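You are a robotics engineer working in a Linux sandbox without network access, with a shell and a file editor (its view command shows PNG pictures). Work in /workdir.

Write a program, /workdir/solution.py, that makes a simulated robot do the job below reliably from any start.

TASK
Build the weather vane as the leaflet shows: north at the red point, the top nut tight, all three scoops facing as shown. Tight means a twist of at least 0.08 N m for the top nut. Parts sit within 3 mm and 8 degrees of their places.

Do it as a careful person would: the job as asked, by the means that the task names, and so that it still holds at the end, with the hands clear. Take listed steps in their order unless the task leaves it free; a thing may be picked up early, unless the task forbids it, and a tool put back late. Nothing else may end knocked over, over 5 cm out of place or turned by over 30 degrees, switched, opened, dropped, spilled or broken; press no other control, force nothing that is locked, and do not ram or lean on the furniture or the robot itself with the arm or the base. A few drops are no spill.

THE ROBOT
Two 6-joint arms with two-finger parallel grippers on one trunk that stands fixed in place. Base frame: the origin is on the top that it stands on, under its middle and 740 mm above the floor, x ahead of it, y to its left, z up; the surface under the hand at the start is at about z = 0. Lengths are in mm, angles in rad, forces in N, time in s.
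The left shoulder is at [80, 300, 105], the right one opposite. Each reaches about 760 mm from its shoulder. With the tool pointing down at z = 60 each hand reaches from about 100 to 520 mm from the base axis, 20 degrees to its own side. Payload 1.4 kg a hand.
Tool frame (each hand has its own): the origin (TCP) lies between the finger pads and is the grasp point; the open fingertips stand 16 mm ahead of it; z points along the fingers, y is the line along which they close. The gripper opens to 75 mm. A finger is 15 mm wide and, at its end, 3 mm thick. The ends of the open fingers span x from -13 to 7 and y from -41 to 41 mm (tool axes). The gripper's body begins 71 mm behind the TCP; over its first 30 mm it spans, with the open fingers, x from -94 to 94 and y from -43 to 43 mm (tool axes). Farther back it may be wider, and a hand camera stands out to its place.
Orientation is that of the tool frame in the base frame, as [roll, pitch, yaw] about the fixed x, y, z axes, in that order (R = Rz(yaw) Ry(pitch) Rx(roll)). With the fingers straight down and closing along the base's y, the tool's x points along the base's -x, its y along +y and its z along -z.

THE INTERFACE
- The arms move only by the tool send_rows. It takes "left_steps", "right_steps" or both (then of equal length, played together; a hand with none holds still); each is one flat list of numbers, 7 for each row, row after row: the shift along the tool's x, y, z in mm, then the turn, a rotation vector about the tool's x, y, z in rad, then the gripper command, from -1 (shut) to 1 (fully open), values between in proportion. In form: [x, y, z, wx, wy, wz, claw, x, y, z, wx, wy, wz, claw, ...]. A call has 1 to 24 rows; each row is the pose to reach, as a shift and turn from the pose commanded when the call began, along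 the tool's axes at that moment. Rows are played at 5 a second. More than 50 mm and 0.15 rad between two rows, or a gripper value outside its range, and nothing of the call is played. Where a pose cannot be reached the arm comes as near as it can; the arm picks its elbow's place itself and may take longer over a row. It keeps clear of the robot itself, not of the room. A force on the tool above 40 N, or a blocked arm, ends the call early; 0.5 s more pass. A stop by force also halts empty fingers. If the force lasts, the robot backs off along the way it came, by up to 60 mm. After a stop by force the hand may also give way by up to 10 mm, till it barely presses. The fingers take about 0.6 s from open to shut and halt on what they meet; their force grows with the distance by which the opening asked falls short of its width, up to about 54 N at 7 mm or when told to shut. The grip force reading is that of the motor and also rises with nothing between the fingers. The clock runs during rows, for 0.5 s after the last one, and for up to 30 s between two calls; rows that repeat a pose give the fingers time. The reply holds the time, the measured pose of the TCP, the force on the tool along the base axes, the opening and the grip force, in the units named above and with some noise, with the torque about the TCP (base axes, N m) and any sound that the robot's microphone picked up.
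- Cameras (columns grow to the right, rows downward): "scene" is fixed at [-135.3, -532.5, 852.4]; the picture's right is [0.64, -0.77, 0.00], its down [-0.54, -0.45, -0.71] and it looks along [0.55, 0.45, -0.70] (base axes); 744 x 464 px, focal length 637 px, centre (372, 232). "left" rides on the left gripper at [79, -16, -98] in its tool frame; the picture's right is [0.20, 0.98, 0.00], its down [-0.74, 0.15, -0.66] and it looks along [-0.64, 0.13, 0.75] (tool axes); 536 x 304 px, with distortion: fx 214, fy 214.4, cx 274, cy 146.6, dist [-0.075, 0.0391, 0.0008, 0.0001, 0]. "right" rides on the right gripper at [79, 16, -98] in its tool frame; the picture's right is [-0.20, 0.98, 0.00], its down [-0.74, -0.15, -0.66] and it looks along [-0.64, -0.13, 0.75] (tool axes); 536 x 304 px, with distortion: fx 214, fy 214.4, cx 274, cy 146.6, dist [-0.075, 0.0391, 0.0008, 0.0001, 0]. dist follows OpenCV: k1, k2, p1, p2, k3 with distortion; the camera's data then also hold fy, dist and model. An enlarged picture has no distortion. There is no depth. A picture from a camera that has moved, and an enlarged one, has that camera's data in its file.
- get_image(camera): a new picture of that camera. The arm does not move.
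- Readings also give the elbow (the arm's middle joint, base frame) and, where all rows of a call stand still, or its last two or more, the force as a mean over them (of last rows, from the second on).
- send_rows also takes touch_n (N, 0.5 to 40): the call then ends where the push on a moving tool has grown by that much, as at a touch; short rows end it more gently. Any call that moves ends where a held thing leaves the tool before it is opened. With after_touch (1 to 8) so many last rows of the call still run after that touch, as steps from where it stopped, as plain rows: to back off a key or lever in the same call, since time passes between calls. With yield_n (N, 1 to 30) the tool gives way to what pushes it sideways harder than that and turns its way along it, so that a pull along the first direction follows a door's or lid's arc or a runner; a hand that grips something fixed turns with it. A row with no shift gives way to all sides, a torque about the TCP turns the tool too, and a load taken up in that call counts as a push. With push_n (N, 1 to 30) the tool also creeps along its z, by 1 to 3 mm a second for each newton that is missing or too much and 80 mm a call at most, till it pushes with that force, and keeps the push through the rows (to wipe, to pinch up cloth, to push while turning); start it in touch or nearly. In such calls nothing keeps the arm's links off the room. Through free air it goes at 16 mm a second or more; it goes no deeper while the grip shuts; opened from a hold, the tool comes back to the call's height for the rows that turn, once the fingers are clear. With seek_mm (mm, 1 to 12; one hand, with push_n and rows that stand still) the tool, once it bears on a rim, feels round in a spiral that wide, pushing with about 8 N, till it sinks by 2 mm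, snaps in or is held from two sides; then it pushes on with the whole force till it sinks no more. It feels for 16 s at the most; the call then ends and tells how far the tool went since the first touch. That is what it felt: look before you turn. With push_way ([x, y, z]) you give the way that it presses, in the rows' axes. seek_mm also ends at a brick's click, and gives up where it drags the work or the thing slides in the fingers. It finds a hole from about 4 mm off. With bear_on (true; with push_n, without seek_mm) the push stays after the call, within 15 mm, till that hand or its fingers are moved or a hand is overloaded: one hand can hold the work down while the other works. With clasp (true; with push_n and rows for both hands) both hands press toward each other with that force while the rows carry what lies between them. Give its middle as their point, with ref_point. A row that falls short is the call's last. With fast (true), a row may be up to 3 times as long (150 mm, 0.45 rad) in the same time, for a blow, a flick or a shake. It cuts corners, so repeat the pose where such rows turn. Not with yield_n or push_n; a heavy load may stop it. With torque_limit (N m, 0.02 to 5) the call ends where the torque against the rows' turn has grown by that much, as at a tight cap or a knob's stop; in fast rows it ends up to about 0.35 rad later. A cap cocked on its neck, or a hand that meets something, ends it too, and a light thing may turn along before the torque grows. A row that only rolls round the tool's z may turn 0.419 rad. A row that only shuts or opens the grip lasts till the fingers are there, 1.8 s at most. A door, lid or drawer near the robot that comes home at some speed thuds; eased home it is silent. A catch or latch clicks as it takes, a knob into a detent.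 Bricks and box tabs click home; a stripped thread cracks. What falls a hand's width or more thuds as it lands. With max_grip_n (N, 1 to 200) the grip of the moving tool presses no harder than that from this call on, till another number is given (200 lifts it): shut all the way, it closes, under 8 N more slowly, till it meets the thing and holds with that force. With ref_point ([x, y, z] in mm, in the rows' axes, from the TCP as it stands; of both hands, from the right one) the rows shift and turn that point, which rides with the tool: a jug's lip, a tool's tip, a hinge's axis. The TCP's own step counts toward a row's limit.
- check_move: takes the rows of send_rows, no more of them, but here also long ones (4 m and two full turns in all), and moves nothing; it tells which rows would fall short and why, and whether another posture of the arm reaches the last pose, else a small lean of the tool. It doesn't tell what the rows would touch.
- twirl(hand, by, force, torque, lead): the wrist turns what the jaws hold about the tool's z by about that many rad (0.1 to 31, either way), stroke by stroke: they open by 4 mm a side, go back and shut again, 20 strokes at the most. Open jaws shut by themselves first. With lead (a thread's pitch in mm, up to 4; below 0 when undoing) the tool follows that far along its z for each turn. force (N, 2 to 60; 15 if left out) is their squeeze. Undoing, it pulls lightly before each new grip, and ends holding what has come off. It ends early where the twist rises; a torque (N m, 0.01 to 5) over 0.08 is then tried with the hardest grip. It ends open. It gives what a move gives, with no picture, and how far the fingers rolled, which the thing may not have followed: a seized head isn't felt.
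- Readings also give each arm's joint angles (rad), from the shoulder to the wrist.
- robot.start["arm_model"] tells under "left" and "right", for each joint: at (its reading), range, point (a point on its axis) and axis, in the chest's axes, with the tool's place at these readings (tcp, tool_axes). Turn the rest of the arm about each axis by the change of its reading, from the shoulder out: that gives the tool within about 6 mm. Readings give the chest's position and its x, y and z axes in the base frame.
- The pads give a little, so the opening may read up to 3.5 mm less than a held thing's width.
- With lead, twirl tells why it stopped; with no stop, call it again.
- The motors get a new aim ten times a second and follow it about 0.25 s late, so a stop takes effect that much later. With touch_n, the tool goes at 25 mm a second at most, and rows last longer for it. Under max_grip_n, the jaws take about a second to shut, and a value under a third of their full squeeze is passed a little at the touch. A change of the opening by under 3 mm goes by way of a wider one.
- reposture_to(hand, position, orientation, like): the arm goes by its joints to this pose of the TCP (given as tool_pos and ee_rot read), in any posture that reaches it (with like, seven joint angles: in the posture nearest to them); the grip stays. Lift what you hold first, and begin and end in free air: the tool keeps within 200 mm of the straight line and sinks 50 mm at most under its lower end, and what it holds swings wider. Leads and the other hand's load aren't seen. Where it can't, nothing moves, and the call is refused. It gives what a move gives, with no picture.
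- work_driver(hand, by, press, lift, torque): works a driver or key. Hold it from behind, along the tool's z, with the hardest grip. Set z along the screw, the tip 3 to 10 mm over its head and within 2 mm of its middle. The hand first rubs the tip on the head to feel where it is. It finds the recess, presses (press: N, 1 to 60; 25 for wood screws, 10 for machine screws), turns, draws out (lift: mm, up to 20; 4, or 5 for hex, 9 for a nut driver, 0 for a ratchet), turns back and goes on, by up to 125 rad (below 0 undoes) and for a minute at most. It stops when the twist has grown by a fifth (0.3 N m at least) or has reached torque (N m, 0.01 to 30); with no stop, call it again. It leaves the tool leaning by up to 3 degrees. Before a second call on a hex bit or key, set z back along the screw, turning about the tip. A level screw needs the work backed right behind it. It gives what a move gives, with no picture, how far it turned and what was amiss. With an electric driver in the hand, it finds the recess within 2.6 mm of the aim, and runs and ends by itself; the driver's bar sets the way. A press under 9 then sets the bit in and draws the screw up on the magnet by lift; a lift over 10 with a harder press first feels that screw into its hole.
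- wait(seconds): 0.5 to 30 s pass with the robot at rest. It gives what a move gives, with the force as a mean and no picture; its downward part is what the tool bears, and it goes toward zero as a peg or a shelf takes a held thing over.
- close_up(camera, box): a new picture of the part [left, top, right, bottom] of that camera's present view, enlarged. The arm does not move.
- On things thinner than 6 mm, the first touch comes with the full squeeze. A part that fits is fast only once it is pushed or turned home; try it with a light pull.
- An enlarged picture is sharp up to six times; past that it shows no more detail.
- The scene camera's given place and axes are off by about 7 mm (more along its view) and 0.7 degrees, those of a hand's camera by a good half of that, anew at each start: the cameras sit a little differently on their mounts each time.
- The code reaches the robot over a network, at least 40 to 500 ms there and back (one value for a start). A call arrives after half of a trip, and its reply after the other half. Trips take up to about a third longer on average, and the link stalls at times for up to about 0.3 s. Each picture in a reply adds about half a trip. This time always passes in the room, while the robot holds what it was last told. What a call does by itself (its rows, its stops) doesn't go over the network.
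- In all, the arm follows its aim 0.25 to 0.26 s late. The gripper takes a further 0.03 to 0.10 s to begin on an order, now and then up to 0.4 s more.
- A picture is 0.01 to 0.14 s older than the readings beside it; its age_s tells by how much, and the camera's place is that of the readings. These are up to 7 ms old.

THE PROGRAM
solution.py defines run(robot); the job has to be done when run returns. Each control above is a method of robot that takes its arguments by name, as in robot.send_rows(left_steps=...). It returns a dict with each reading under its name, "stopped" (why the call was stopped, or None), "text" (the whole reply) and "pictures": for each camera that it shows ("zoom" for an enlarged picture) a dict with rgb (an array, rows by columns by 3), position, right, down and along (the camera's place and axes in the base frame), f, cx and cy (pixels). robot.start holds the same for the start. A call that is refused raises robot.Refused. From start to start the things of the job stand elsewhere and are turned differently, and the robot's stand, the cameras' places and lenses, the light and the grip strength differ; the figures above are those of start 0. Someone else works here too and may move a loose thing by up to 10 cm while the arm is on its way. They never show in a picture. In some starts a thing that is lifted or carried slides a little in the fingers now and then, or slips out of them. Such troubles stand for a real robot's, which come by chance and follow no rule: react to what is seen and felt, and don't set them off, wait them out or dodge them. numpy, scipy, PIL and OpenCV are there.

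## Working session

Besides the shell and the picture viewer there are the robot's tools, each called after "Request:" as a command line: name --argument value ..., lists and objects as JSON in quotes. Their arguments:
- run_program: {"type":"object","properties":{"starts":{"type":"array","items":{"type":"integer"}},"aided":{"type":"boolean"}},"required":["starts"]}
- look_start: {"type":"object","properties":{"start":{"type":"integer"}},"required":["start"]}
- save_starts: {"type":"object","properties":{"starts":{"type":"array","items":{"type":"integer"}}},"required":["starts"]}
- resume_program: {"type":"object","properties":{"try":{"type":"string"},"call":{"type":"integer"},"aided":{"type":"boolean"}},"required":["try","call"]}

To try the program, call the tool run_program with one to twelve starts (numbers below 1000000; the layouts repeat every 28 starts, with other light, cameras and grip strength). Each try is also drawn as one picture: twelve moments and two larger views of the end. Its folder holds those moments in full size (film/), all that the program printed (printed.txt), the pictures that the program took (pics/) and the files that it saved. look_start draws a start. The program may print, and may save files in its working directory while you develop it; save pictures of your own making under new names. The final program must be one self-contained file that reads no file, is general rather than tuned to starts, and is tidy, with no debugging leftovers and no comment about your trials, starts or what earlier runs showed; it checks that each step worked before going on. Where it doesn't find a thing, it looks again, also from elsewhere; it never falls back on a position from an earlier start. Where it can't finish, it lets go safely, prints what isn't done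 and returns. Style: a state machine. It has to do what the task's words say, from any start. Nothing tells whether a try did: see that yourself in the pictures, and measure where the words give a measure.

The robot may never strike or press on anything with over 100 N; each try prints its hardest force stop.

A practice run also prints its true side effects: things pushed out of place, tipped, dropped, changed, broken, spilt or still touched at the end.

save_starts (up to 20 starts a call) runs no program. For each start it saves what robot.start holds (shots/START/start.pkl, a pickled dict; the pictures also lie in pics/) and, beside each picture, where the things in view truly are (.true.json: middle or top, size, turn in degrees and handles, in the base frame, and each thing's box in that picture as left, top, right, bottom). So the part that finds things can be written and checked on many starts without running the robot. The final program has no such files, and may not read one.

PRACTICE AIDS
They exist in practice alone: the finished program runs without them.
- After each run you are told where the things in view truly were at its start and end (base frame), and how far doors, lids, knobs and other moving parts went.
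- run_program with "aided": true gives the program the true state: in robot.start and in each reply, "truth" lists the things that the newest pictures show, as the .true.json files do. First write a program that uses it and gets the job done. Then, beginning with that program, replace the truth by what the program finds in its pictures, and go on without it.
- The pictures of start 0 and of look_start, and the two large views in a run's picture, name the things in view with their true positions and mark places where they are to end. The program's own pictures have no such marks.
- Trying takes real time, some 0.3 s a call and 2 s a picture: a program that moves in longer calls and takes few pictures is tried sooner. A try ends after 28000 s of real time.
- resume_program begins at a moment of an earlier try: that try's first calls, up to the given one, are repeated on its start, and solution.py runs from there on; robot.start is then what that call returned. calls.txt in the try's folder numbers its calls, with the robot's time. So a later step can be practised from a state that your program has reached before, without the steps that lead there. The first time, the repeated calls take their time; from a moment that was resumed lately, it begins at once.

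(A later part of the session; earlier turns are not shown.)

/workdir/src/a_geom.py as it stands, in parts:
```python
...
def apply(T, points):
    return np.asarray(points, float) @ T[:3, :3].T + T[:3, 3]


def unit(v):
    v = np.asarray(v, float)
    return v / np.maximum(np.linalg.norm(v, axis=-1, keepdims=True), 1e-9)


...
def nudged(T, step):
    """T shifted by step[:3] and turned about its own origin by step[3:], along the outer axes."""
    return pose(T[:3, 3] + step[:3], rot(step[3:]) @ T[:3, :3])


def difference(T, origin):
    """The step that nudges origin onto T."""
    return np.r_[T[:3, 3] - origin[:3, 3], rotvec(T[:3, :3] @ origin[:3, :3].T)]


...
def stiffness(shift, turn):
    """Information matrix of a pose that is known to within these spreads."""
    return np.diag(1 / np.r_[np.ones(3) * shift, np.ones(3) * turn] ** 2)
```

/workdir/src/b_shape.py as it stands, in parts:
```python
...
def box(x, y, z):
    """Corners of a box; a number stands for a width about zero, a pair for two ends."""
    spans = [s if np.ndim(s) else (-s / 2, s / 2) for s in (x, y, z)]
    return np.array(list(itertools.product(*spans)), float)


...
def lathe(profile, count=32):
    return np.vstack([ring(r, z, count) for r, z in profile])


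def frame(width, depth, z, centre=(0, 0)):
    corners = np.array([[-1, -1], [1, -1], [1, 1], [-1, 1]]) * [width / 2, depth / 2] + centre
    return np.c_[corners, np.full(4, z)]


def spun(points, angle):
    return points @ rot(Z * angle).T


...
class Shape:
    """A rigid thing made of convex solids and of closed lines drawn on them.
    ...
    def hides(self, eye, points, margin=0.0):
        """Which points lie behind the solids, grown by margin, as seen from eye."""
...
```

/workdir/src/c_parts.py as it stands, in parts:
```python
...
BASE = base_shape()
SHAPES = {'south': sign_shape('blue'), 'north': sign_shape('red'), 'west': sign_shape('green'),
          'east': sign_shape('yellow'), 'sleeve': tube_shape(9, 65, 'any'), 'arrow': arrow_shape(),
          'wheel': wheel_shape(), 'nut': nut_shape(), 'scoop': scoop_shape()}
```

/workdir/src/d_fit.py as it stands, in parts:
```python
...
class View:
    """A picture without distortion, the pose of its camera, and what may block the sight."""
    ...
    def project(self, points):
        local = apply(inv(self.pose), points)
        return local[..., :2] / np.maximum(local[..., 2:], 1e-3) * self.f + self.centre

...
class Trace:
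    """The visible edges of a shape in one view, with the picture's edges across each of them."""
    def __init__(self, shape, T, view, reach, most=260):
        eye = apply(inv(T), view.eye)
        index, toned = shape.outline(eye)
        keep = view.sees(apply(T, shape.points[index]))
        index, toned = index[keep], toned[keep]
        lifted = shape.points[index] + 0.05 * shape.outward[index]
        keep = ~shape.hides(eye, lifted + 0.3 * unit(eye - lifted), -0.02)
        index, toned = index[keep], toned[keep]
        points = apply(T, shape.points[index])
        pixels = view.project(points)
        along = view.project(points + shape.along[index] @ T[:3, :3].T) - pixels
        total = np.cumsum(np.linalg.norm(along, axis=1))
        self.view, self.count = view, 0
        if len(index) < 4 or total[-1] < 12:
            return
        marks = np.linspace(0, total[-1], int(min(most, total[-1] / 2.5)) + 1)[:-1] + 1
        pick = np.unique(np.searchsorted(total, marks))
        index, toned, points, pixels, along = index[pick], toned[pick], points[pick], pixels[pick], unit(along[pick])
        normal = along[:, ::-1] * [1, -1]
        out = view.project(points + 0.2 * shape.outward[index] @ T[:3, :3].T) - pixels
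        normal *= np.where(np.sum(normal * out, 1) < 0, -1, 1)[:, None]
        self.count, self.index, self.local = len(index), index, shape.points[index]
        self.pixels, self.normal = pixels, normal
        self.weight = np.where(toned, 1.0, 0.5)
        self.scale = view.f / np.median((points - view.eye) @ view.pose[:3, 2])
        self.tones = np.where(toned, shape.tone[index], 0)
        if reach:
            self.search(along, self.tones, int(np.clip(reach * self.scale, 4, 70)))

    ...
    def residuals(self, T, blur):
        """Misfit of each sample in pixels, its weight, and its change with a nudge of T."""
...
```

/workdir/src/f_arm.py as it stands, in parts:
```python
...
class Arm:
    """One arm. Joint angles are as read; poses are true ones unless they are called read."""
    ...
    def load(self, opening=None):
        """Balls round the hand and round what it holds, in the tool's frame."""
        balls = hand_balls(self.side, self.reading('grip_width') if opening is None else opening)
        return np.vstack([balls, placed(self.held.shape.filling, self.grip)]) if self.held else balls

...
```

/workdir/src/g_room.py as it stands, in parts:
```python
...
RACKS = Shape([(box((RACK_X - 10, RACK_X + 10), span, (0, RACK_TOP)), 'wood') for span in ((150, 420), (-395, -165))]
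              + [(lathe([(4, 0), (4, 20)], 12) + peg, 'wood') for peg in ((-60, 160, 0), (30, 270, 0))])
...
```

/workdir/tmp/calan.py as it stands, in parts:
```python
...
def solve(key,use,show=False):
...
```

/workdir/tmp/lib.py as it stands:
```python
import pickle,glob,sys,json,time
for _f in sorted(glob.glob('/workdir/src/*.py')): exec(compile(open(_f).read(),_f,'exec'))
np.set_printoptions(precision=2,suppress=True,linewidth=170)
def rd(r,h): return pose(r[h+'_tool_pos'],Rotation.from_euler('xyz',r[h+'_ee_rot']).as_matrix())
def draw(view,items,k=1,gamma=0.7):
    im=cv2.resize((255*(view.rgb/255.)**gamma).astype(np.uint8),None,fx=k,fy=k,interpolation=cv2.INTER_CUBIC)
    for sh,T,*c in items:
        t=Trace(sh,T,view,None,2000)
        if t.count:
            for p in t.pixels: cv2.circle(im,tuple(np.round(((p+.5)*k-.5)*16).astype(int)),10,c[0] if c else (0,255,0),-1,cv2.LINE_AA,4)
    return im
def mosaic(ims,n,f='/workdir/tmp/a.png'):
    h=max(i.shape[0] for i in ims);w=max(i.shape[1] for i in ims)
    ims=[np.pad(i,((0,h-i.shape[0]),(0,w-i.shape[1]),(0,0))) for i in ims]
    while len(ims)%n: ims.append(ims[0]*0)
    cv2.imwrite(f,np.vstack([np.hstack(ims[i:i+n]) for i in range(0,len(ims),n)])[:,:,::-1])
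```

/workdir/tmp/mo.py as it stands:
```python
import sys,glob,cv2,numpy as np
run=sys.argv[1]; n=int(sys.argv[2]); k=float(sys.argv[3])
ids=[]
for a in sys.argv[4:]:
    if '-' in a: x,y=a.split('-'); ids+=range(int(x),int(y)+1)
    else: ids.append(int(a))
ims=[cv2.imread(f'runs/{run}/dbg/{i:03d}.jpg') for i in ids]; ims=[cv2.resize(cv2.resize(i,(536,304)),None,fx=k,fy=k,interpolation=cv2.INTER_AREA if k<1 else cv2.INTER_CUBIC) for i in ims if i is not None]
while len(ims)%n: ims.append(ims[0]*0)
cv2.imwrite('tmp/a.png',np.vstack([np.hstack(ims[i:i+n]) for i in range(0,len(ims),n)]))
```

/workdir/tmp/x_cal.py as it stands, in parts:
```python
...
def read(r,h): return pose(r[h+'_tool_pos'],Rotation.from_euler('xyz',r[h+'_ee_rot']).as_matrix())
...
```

Request:
resume_program --try "009_start0" --call 56 --aided true

```text
start 0: the program ran to its end; ended at 139 s after 24 calls; force stops 0; side effects: none; picture: runs/011_start0/film.png
truly, at the start (base frame, mm): north sign middle [465.0, 250.0, 38.0], turned -90.0 degrees; east sign middle [465.0, 390.0, 38.0], turned -90.0 degrees; south sign middle [465.0, 180.0, 38.0], turned -90.0 degrees; west sign middle [465.0, 320.0, 38.0], turned -90.0 degrees; mast sleeve middle [369.0, 196.0, 44.0], turned -12.0 degrees; wind arrow middle [186.0, 103.0, 34.0], turned 103.0 degrees; three-armed wheel middle [553.0, -355.0, 18.0], turned 7.0 degrees; wind scoop middle [317.0, -227.0, 19.0], turned 78.0 degrees; wind scoop middle [361.0, -262.0, 19.0], turned 117.0 degrees; wind scoop middle [402.0, -390.0, 19.0], turned 91.0 degrees; top nut middle [210.0, -149.0, 22.0], turned -34.0 degrees; tennis ball middle [357.0, 515.0, 33.0], turned 96.0 degrees; weather vane leaflet middle [661.0,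 218.0, 133.0], turned -88.0 degrees; grey play board middle [360.0, 0.0, 16.0], turned -90.0 degrees; compass base middle [320.0, 0.0, 90.0], turned -90.0 degrees
truly, at the end (base frame, mm): north sign middle [465.0, 250.0, 38.0], turned -90.0 degrees; east sign middle [465.0, 390.0, 38.0], turned -90.0 degrees; south sign middle [258.0, 0.0, 51.0], turned -91.0 degrees; west sign middle [465.0, 320.0, 38.0], turned -90.0 degrees; mast sleeve middle [369.0, 196.0, 44.0], turned -12.0 degrees; wind arrow middle [186.0, 103.0, 34.0], turned 103.0 degrees; three-armed wheel middle [553.0, -355.0, 18.0], turned 7.0 degrees; wind scoop middle [317.0, -227.0, 19.0], turned 78.0 degrees; wind scoop middle [361.0, -262.0, 19.0], turned 117.0 degrees; wind scoop middle [402.0, -390.0, 19.0], turned 91.0 degrees; top nut middle [210.0, -149.0, 22.0], turned -34.0 degrees; compass base middle [320.0, 0.0, 90.0], turned -90.0 degrees; grey play board middle [360.0, 0.0, 16.0], turned -90.0 degrees
  [56 t109] start lag [-0.81 -0.18 -0.21  0.03  0.33 -0.63] F [-0.6 -0.3 -0.5] w 4.2 33.3 [-0.46  1.16 14.38  0.2   0.12 -0.15]  
  [57 t111] tilt lag [ 0.06  0.32 -1.04  0.27  0.31  0.07] F [ 2.29 -2.41  0.7 ] w 4.2 33.3 [ 1.45 -1.64 14.88 -4.69 -6.7   0.07]  
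  [58 t113] touch lag [ 3.36 -3.94  6.68 -1.28 -0.85 -0.04] F [ 1.3  -0.56  3.28] w 4.2 33.2 [ 0.54  0.32 11.21 -4.46 -6.62  0.02]  
001 touch 
002 touch 
  [61 t116] sweep lag [ 11.82 -14.45  11.75  -3.72  -2.93  -0.15] F [0.51 0.14 2.35] w 4.2 33.3 [-1.27  1.85 10.82 -4.58 -6.61  0.02]  
003 sweep 
004 sweep 
  [64 t118] half lag [ 9.88 -9.46  7.46 -2.85 -3.17  0.3 ] F [-0.64  0.8   0.24] w 4.2 33.3 [ 0.15  3.84  6.12 -1.89 -4.01  0.45]  
  [65 t121] straight lag [ 5.38 -4.21  3.03 -1.31 -1.56  0.16] F [-1.27  1.69 -0.73] w 4.2 33.3 [ 0.17  3.86  1.76  0.88 -0.06  0.26]  
005 straight 
006 straight 
  [68 t124] down lag [ 3.22 -2.14  7.31 -0.71 -0.91  0.17] F [ 0.99 -1.32  3.59] w 4.2 33.8 [ 0.13  3.47 -0.13  0.88  0.05  0.22]  
  [69 t125] push8 lag [  8.15 -10.25  18.47  -3.54  -2.69   0.08] F [0.   0.04 7.93] w 4.2 33.5 [-0.03  3.98 -0.83  0.7  -0.17  0.18]  
  [70 t127] push15 lag [ 15.17 -22.94  33.01  -7.07  -4.67  -0.04] F [-0.24  0.98 13.5 ] w 4.2 33.2 [-0.85  4.19 -1.72  0.88  0.05  0.11]  
007 push15 
008 push15 
  [73 t130] relax lag [ 0.01  2.4   0.17  0.47 -0.06  0.13] F [ 0.73 -0.78  1.11] w 4.2 33.4 [-0.01  2.74  0.15  0.48 -0.05  0.14]  
  [74 t131] pull lag [-2.8   6.9  -6.01  1.94  0.89  0.23] F [-0.79  1.6  -1.73] w 4.2 33.4 [ 0.07  2.26  1.64  0.36 -0.05  0.19]  
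  [75 t133] back lag [ 2.62 -2.24  7.41 -1.   -1.01 -0.02] F [-0.09  0.59  2.83] w 4.2 33.5 [-0.4   3.21 -0.04  0.59 -0.06  0.02]  
  [76 t135] relax lag [-0.09  2.6   0.37  0.47 -0.06  0.02] F [ 0.86 -0.64  0.6 ] w 4.2 33.2 [-0.11  2.94  0.35  0.48 -0.05  0.02]  
  [77 t136] open lag [ 0.21  2.1  -0.03  0.47 -0.06  0.13] F [-0.54  1.08 -0.31] w 14.4 0.0   
  [78 t138] up lag [ 1.31  0.4  -3.73  0.41 -0.06  0.02] F [ 0.34  0.03 -1.28] w 14.4 0.0   
009 look south 0.62 [ 2.6   0.57 -0.19  0.7  -2.81  1.49]
010 look south 0.46 [-0.16 -1.68 -1.03  0.94 -0.31 -1.34]
```

```bash
cd /workdir; head -14 runs/011_start0/printed.txt | cut -c1-220;  python3 tmp/mo.py 011_start0 4 0.75 1-10
```

```text
  [56 t109] start lag [-0.81 -0.18 -0.21  0.03  0.33 -0.63] F [-0.6 -0.3 -0.5] w 4.2 33.3 [-0.46  1.16 14.38  0.2   0.12 -0.15]  
  [57 t111] tilt lag [ 0.06  0.32 -1.04  0.27  0.31  0.07] F [ 2.29 -2.41  0.7 ] w 4.2 33.3 [ 1.45 -1.64 14.88 -4.69 -6.7   0.07]  
  [58 t113] touch lag [ 3.36 -3.94  6.68 -1.28 -0.85 -0.04] F [ 1.3  -0.56  3.28] w 4.2 33.2 [ 0.54  0.32 11.21 -4.46 -6.62  0.02]  
001 touch 
002 touch 
  [61 t116] sweep lag [ 11.82 -14.45  11.75  -3.72  -2.93  -0.15] F [0.51 0.14 2.35] w 4.2 33.3 [-1.27  1.85 10.82 -4.58 -6.61  0.02]  
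003 sweep 
004 sweep 
  [64 t118] half lag [ 9.88 -9.46  7.46 -2.85 -3.17  0.3 ] F [-0.64  0.8   0.24] w 4.2 33.3 [ 0.15  3.84  6.12 -1.89 -4.01  0.45]  
  [65 t121] straight lag [ 5.38 -4.21  3.03 -1.31 -1.56  0.16] F [-1.27  1.69 -0.73] w 4.2 33.3 [ 0.17  3.86  1.76  0.88 -0.06  0.26]  
005 straight 
006 straight 
  [68 t124] down lag [ 3.22 -2.14  7.31 -0.71 -0.91  0.17] F [ 0.99 -1.32  3.59] w 4.2 33.8 [ 0.13  3.47 -0.13  0.88  0.05  0.22]  
  [69 t125] push8 lag [  8.15 -10.25  18.47  -3.54  -2.69   0.08] F [0.   0.04 7.93] w 4.2 33.5 [-0.03  3.98 -0.83  0.7  -0.17  0.18]  
```

View /workdir/tmp/a.png

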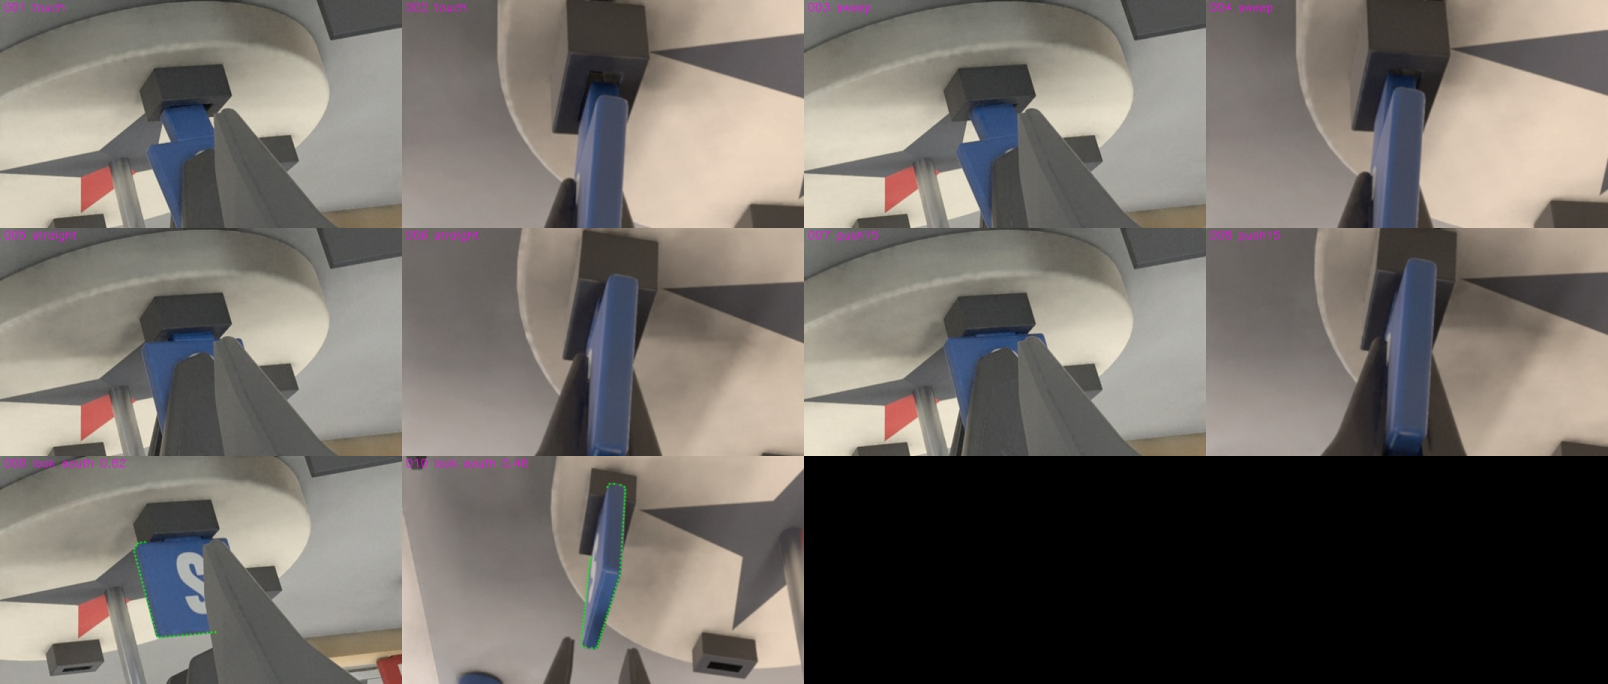

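```bash
cd /workdir
cat >> tmp/lib.py <<'EOF'

ALL={**SHAPES,'base':BASE,'racks':RACKS}
def dbg(run,i):
    name,d,items,before=pickle.load(open(f'/workdir/runs/{run}/dbg/{i:03d}.pkl','rb'))
    v=View.__new__(View); vars(v).update(d); v.blockers=[(ALL[k],T,m) for k,T,m in v.blockers if k]
    v.log=np.log(cv2.GaussianBlur(v.rgb.astype(np.float32),(0,0),0.7)+14)
    return v,[(ALL[k],T) for k,T in items],before
def crop(v,items,k=3,w=180,h=200,g=0.7):
    im=draw(v,items,k,g); c=v.project(apply(items[0][1],items[0][0].middle)); x=int(np.clip(c[0]-w/2,0,v.size[0]-w)); y=int(np.clip(c[1]-h/2,0,v.size[1]-h))
    return im[y*k:(y+h)*k,x*k:(x+w)*k]
EOF
python3 - <<'EOF'
exec(open('/workdir/tmp/lib.py').read())
ims=[]
for run,i in (('009_start0',9),('009_start0',10),('009_start0',2),('011_start0',9),('011_start0',10),('009_start7',1)):
    v,it,_=dbg(run,i); ims.append(crop(v,it,3,170,240))
mosaic(ims,3)
EOF
```

```text
(no output)
```

View /workdir/tmp/a.png

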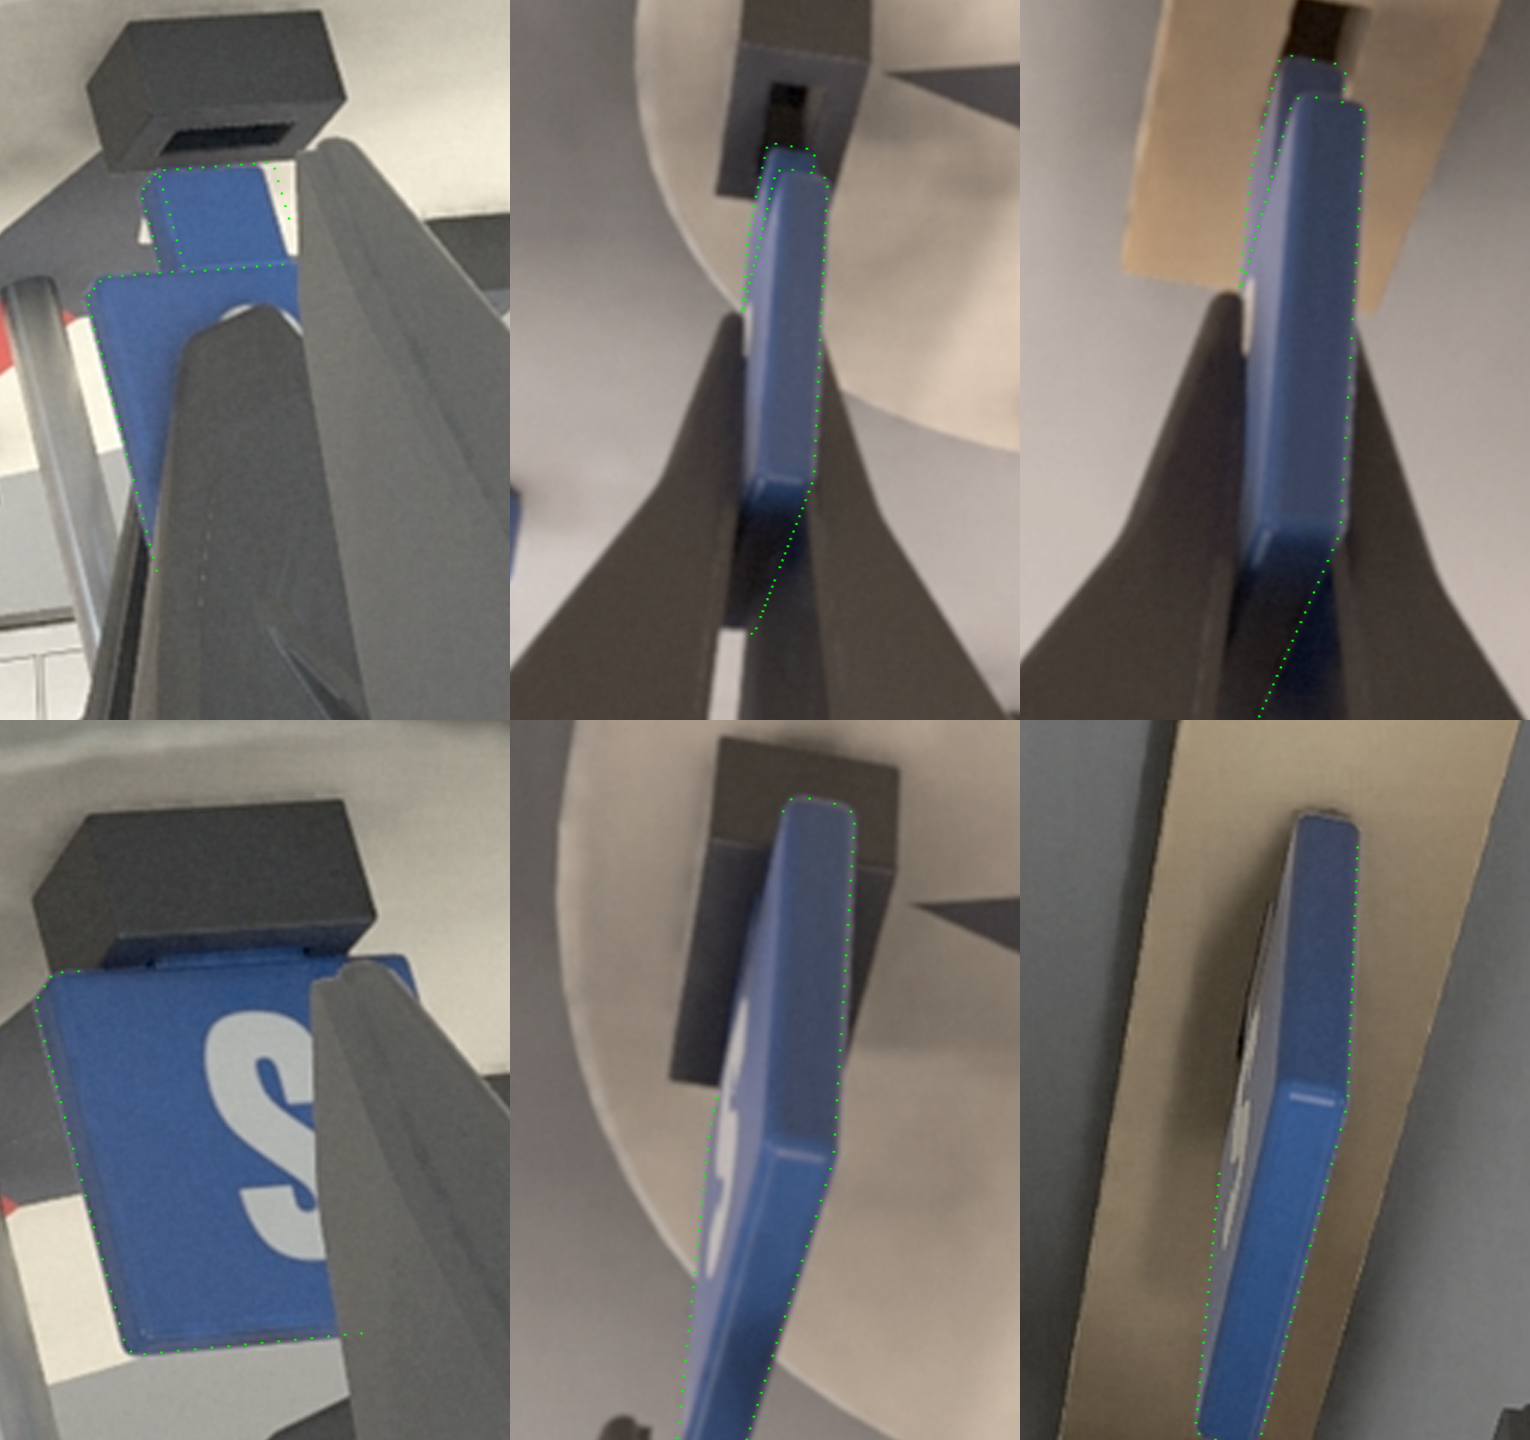

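```bash
cd /workdir; python3 - <<'EOF'
s=open('src/d_fit.py').read()
s=s.replace('''        index, toned, points, pixels, along = index[pick], toned[pick], points[pick], pixels[pick], unit(along[pick])
''','''        index, toned, points, pixels, along = index[pick], toned[pick], points[pick], pixels[pick], unit(along[pick])
        beside = shape.points[index] + 0.5 * shape.outward[index]
        toned &= (shape.sharp[index] == 2) | ~shape.hides(eye, beside + 200 * unit(beside - eye))
''')
open('src/d_fit.py','w').write(s)
EOF
cat tmp/dims.py | head -50
python3 - <<'EOF'
exec(open('/workdir/tmp/lib.py').read())
ims=[]
for run,i,c in (('011_start0',2,None),('011_start0',4,None),('009_start0',16,None),('009_start0',15,None),('010_start0',5,None),('011_start0',7,None)):
    v,it,_=dbg(run,i); c=v.project(np.array([261,-2.5,39.8])); x,y=np.clip(c-[65,55],0,None).astype(int)
    ims.append(draw(v,[],4,0.45)[y*4:(y+110)*4,x*4:(x+130)*4])
mosaic(ims,3)
EOF
```

```text
exec(open('/workdir/tmp/lib.py').read())
exec(open('/workdir/tmp/models0.py').read())
L={s:[x for x in pickle.load(open(f'runs/006_start{s}/parts.pkl','rb')) if x[1] is not None] for s in (12,27,15,18)}
def starts(name,t):
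    c=np.array(t['centre']);y=t['yaw']*DEG
    if name=='base': return [pose([c[0],c[1],11])]
    if name=='sign': return [pose([c[0],c[1],15])]
    if name in('nut','sleeve'): return [pose([c[0],c[1],11])]
    if name=='wheel': return [upright([c[0],c[1],11],a) for a in np.arange(0,120,3)*DEG]
    if name=='arrow': return [upright([c[0],c[1],11],y+a) for a in (0,np.pi)]
    if name=='scoop':
        out=[]
        for a in np.arange(0,360,10)*DEG:
            R=rot(Z*a)@rot(-Y*t['tilt']*DEG); out.append(pose(c-R@[-10,0,-9],R))
        return out
SETS=dict(base=[(12,9),(12,10),(15,8),(15,9),(18,8),(18,9),(27,10)],sign=[(12,0),(15,0),(27,0),(18,0)],nut=[(12,7),(15,7),(27,7),(18,7)],sleeve=[(12,1),(15,1),(27,1),(18,1)],
 wheel=[(12,3),(15,3),(27,3),(18,3)],arrow=[(15,2),(27,2),(18,2)],scoop=[(12,5),(12,6),(15,4),(15,5),(18,4),(18,6)])
def run(name,P,free,rounds=(1.0,0.5,0.25,0.12)):
    mk=globals()['m_'+name];sh=mk(P);obs=[]
    for s,i in SETS[name]:
        t,p=L[s][i];v=View(p)
        c=slide(sh,starts(name,t),v,28,3)
        pr=stiffness(8,0.15 if name=='scoop' else [0.012,0.012,0.03])
        f=max((fit(sh,x.pose,[v],pr) for x in c),key=lambda f:f.score);obs.append([v,f.pose,pr,f.pose])
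    def cost(P,step,upd=False):
        sh=mk(P);tot=0
        for o in obs:
            tr=Trace(sh,o[1],o[0],2.5,900);T=o[1]
            if not tr.count: continue
            b=max(0.8,step*tr.scale*0.7)
            for k in range(3):
                g,w,J=tr.residuals(T,b);w2=w/b**2/5
                T=nudged(T,np.linalg.solve((J.T*w2)@J+o[2],J.T@(w2*g)-o[2]@difference(T,o[3])))
            tot+=tr.residuals(T,b)[1].sum()/tr.weight.sum()
            if upd:o[1]=T
        return tot/len(obs)
    for step in rounds:
      for rep in range(2):
        for k in free:
            best=cost(P,step,True)
            for sg in(1,-1):
                moved=False
                while True:
                    Q=dict(P);Q[k]+=sg*step*(0.1 if k=='amax' else 1)
                    if k in('c','bev','hh2','hw2') and Q[k]<0.1: break
                    c=cost(Q,step)
                    if c>best+1e-4: best,P,moved=c,Q,True
                    else: break
                if moved: break
    print(name,round(best,3),{k:round(v,2) for k,v in P.items()})
```

View /workdir/tmp/a.png

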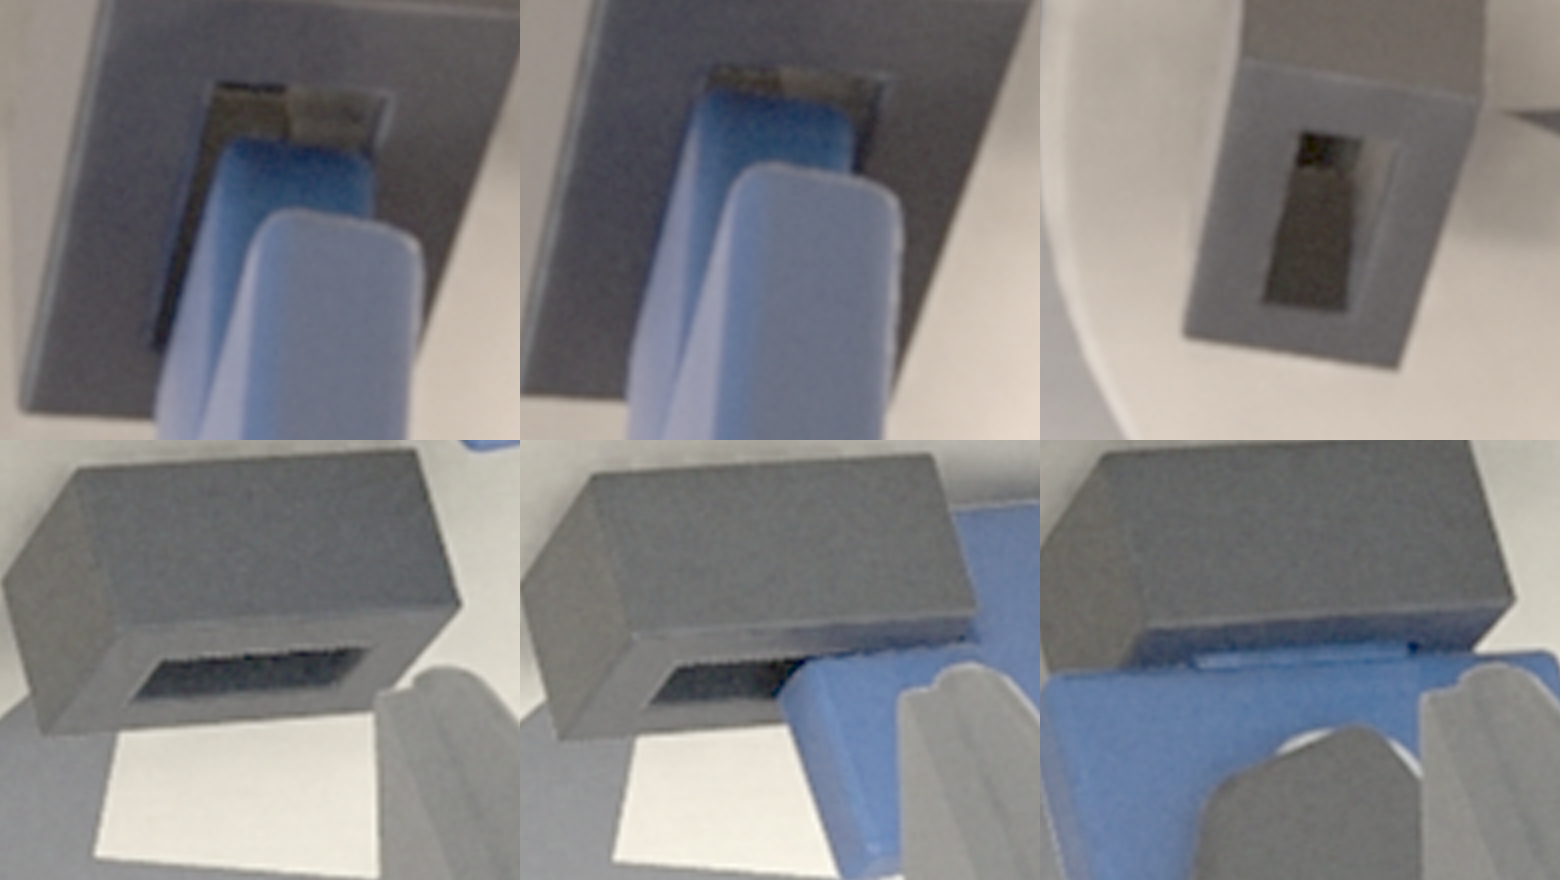

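```bash
cd /workdir; cat > tmp/dim2.py <<'EOF'
exec(open('/workdir/tmp/lib.py').read())
def dims(mk,P,free,obs,rounds=(0.6,0.3,0.15,0.08),prior=stiffness(2,0.03),most=700):
    obs=[[v,T,T] for v,T in obs]
    def cost(P,step,upd=False):
        sh=mk(P);tot=0
        for o in obs:
            tr=Trace(sh,o[1],o[0],2.5,most);T=o[1]
            if not tr.count: continue
            b=max(0.8,step*tr.scale*0.9)
            for k in range(3):
                g,w,J=tr.residuals(T,b);w2=w/b**2/5
                T=nudged(T,np.linalg.solve((J.T*w2)@J+prior,J.T@(w2*g)-prior@difference(T,o[2])))
            tot+=tr.residuals(T,b)[1].sum()/tr.weight.sum()
            if upd:o[1]=T
        return tot/len(obs)
    for step in rounds:
        for k in free:
            best=cost(P,step,True)
            for sg in(1,-1):
                moved=False
                for _ in range(6):
                    Q=dict(P);Q[k]+=sg*step
                    if Q[k]<0.05 and P[k]>0: break
                    c=cost(Q,step)
                    if c>best+1e-4: best,P,moved=c,Q,True
                    else: break
                if moved: break
    print(round(best,3),{k:round(v,2) for k,v in P.items()})
    return P,obs
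EOF
cat > tmp/t1.py <<'EOF'
exec(open('/workdir/tmp/dim2.py').read())
if sys.argv[1]=='s':
    def mk(p):
        b=p['b'];plate=np.vstack([box(p['t'],p['w']-2*b,(p['z']+b,46-b)),box(p['t']-2*b,p['w'],(p['z']+b,46-b)),box(p['t']-2*b,p['w']-2*b,(p['z'],46))])
        return Shape([(plate,'blue'),(box(p['tt'],p['tw'],(p['z0'],13.5)),'blue')])
    obs=[]
    for run,ids in(('009_start0',(1,2,5,6,9,10,13,14)),('010_start0',(3,4)),('011_start0',(9,10)),('009_start7',(1,2,4,6))):
        for i in ids:
            v,it,_=dbg(run,i)
            if it and it[0][0] is not BASE: obs.append((v,it[0][1]))
    dims(mk,dict(t=5,w=34,b=.7,z=12,tt=5,tw=12.5,z0=0.),['tw','tt','t','w','z','z0','b'],obs)
else:
    def mk(p):
        solids=[(lathe([(78,0),(p['R'],2),(p['R'],15),(p['R']-.6,16.4),(p['R']-2,17)],96),'any'),(lathe([(p['m'],17),(p['m'],146),(3.2,147)],20),'any')];lines=[];star=[]
        for turn in np.arange(4)*np.pi/2:
            solids.append((spun(box((p['r']-p['sx']/2,p['r']+p['sx']/2),p['sy'],(17,p['h'])),turn),'dark'))
            lines.append((spun(frame(p['hx'],p['hy'],p['h'],(p['r'],0)),turn),Z,'any'))
            star.append(spun(np.array([[p['tip'],0,p['sz']],[p['inn'],p['inn'],p['sz']]]),turn))
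        return Shape(solids,lines+[(np.vstack(star),Z,'dark')],2.)
    obs=[]
    for run,ids in(('009_start0',(3,4,7,8,19,20)),('010_start0',(1,2)),('009_start7',(3,5,7))):
        for i in ids:
            v,it,_=dbg(run,i); obs.append((v,it[0][1]))
    dims(mk,dict(R=80,m=4,r=62,sx=13.7,sy=23.5,h=28.8,hx=5.8,hy=14.8,tip=51.8,inn=11.8,sz=17.),['h','sx','sy','hx','hy','R','tip','inn','sz','m'],obs,(0.4,0.2,0.1),stiffness(2,0.004))
EOF
export OMP_NUM_THREADS=1 OPENBLAS_NUM_THREADS=1; (time timeout 400 python3 tmp/t1.py s) 2>&1 | grep -v "^$\|user\|sys" & timeout 400 python3 tmp/t1.py b; wait
```

```text
0.525 {'t': 4.7, 'w': 32.8, 'b': 0.7, 'z': 11.7, 'tt': 5.14, 'tw': 12.36, 'z0': -0.22}
real	0m4.212s
0.804 {'R': 80, 'm': 3.9, 'r': 62, 'sx': 13.5, 'sy': 23.4, 'h': 28.6, 'hx': 5.0, 'hy': 14.2, 'tip': 51.2, 'inn': 11.8, 'sz': 17.1}
```

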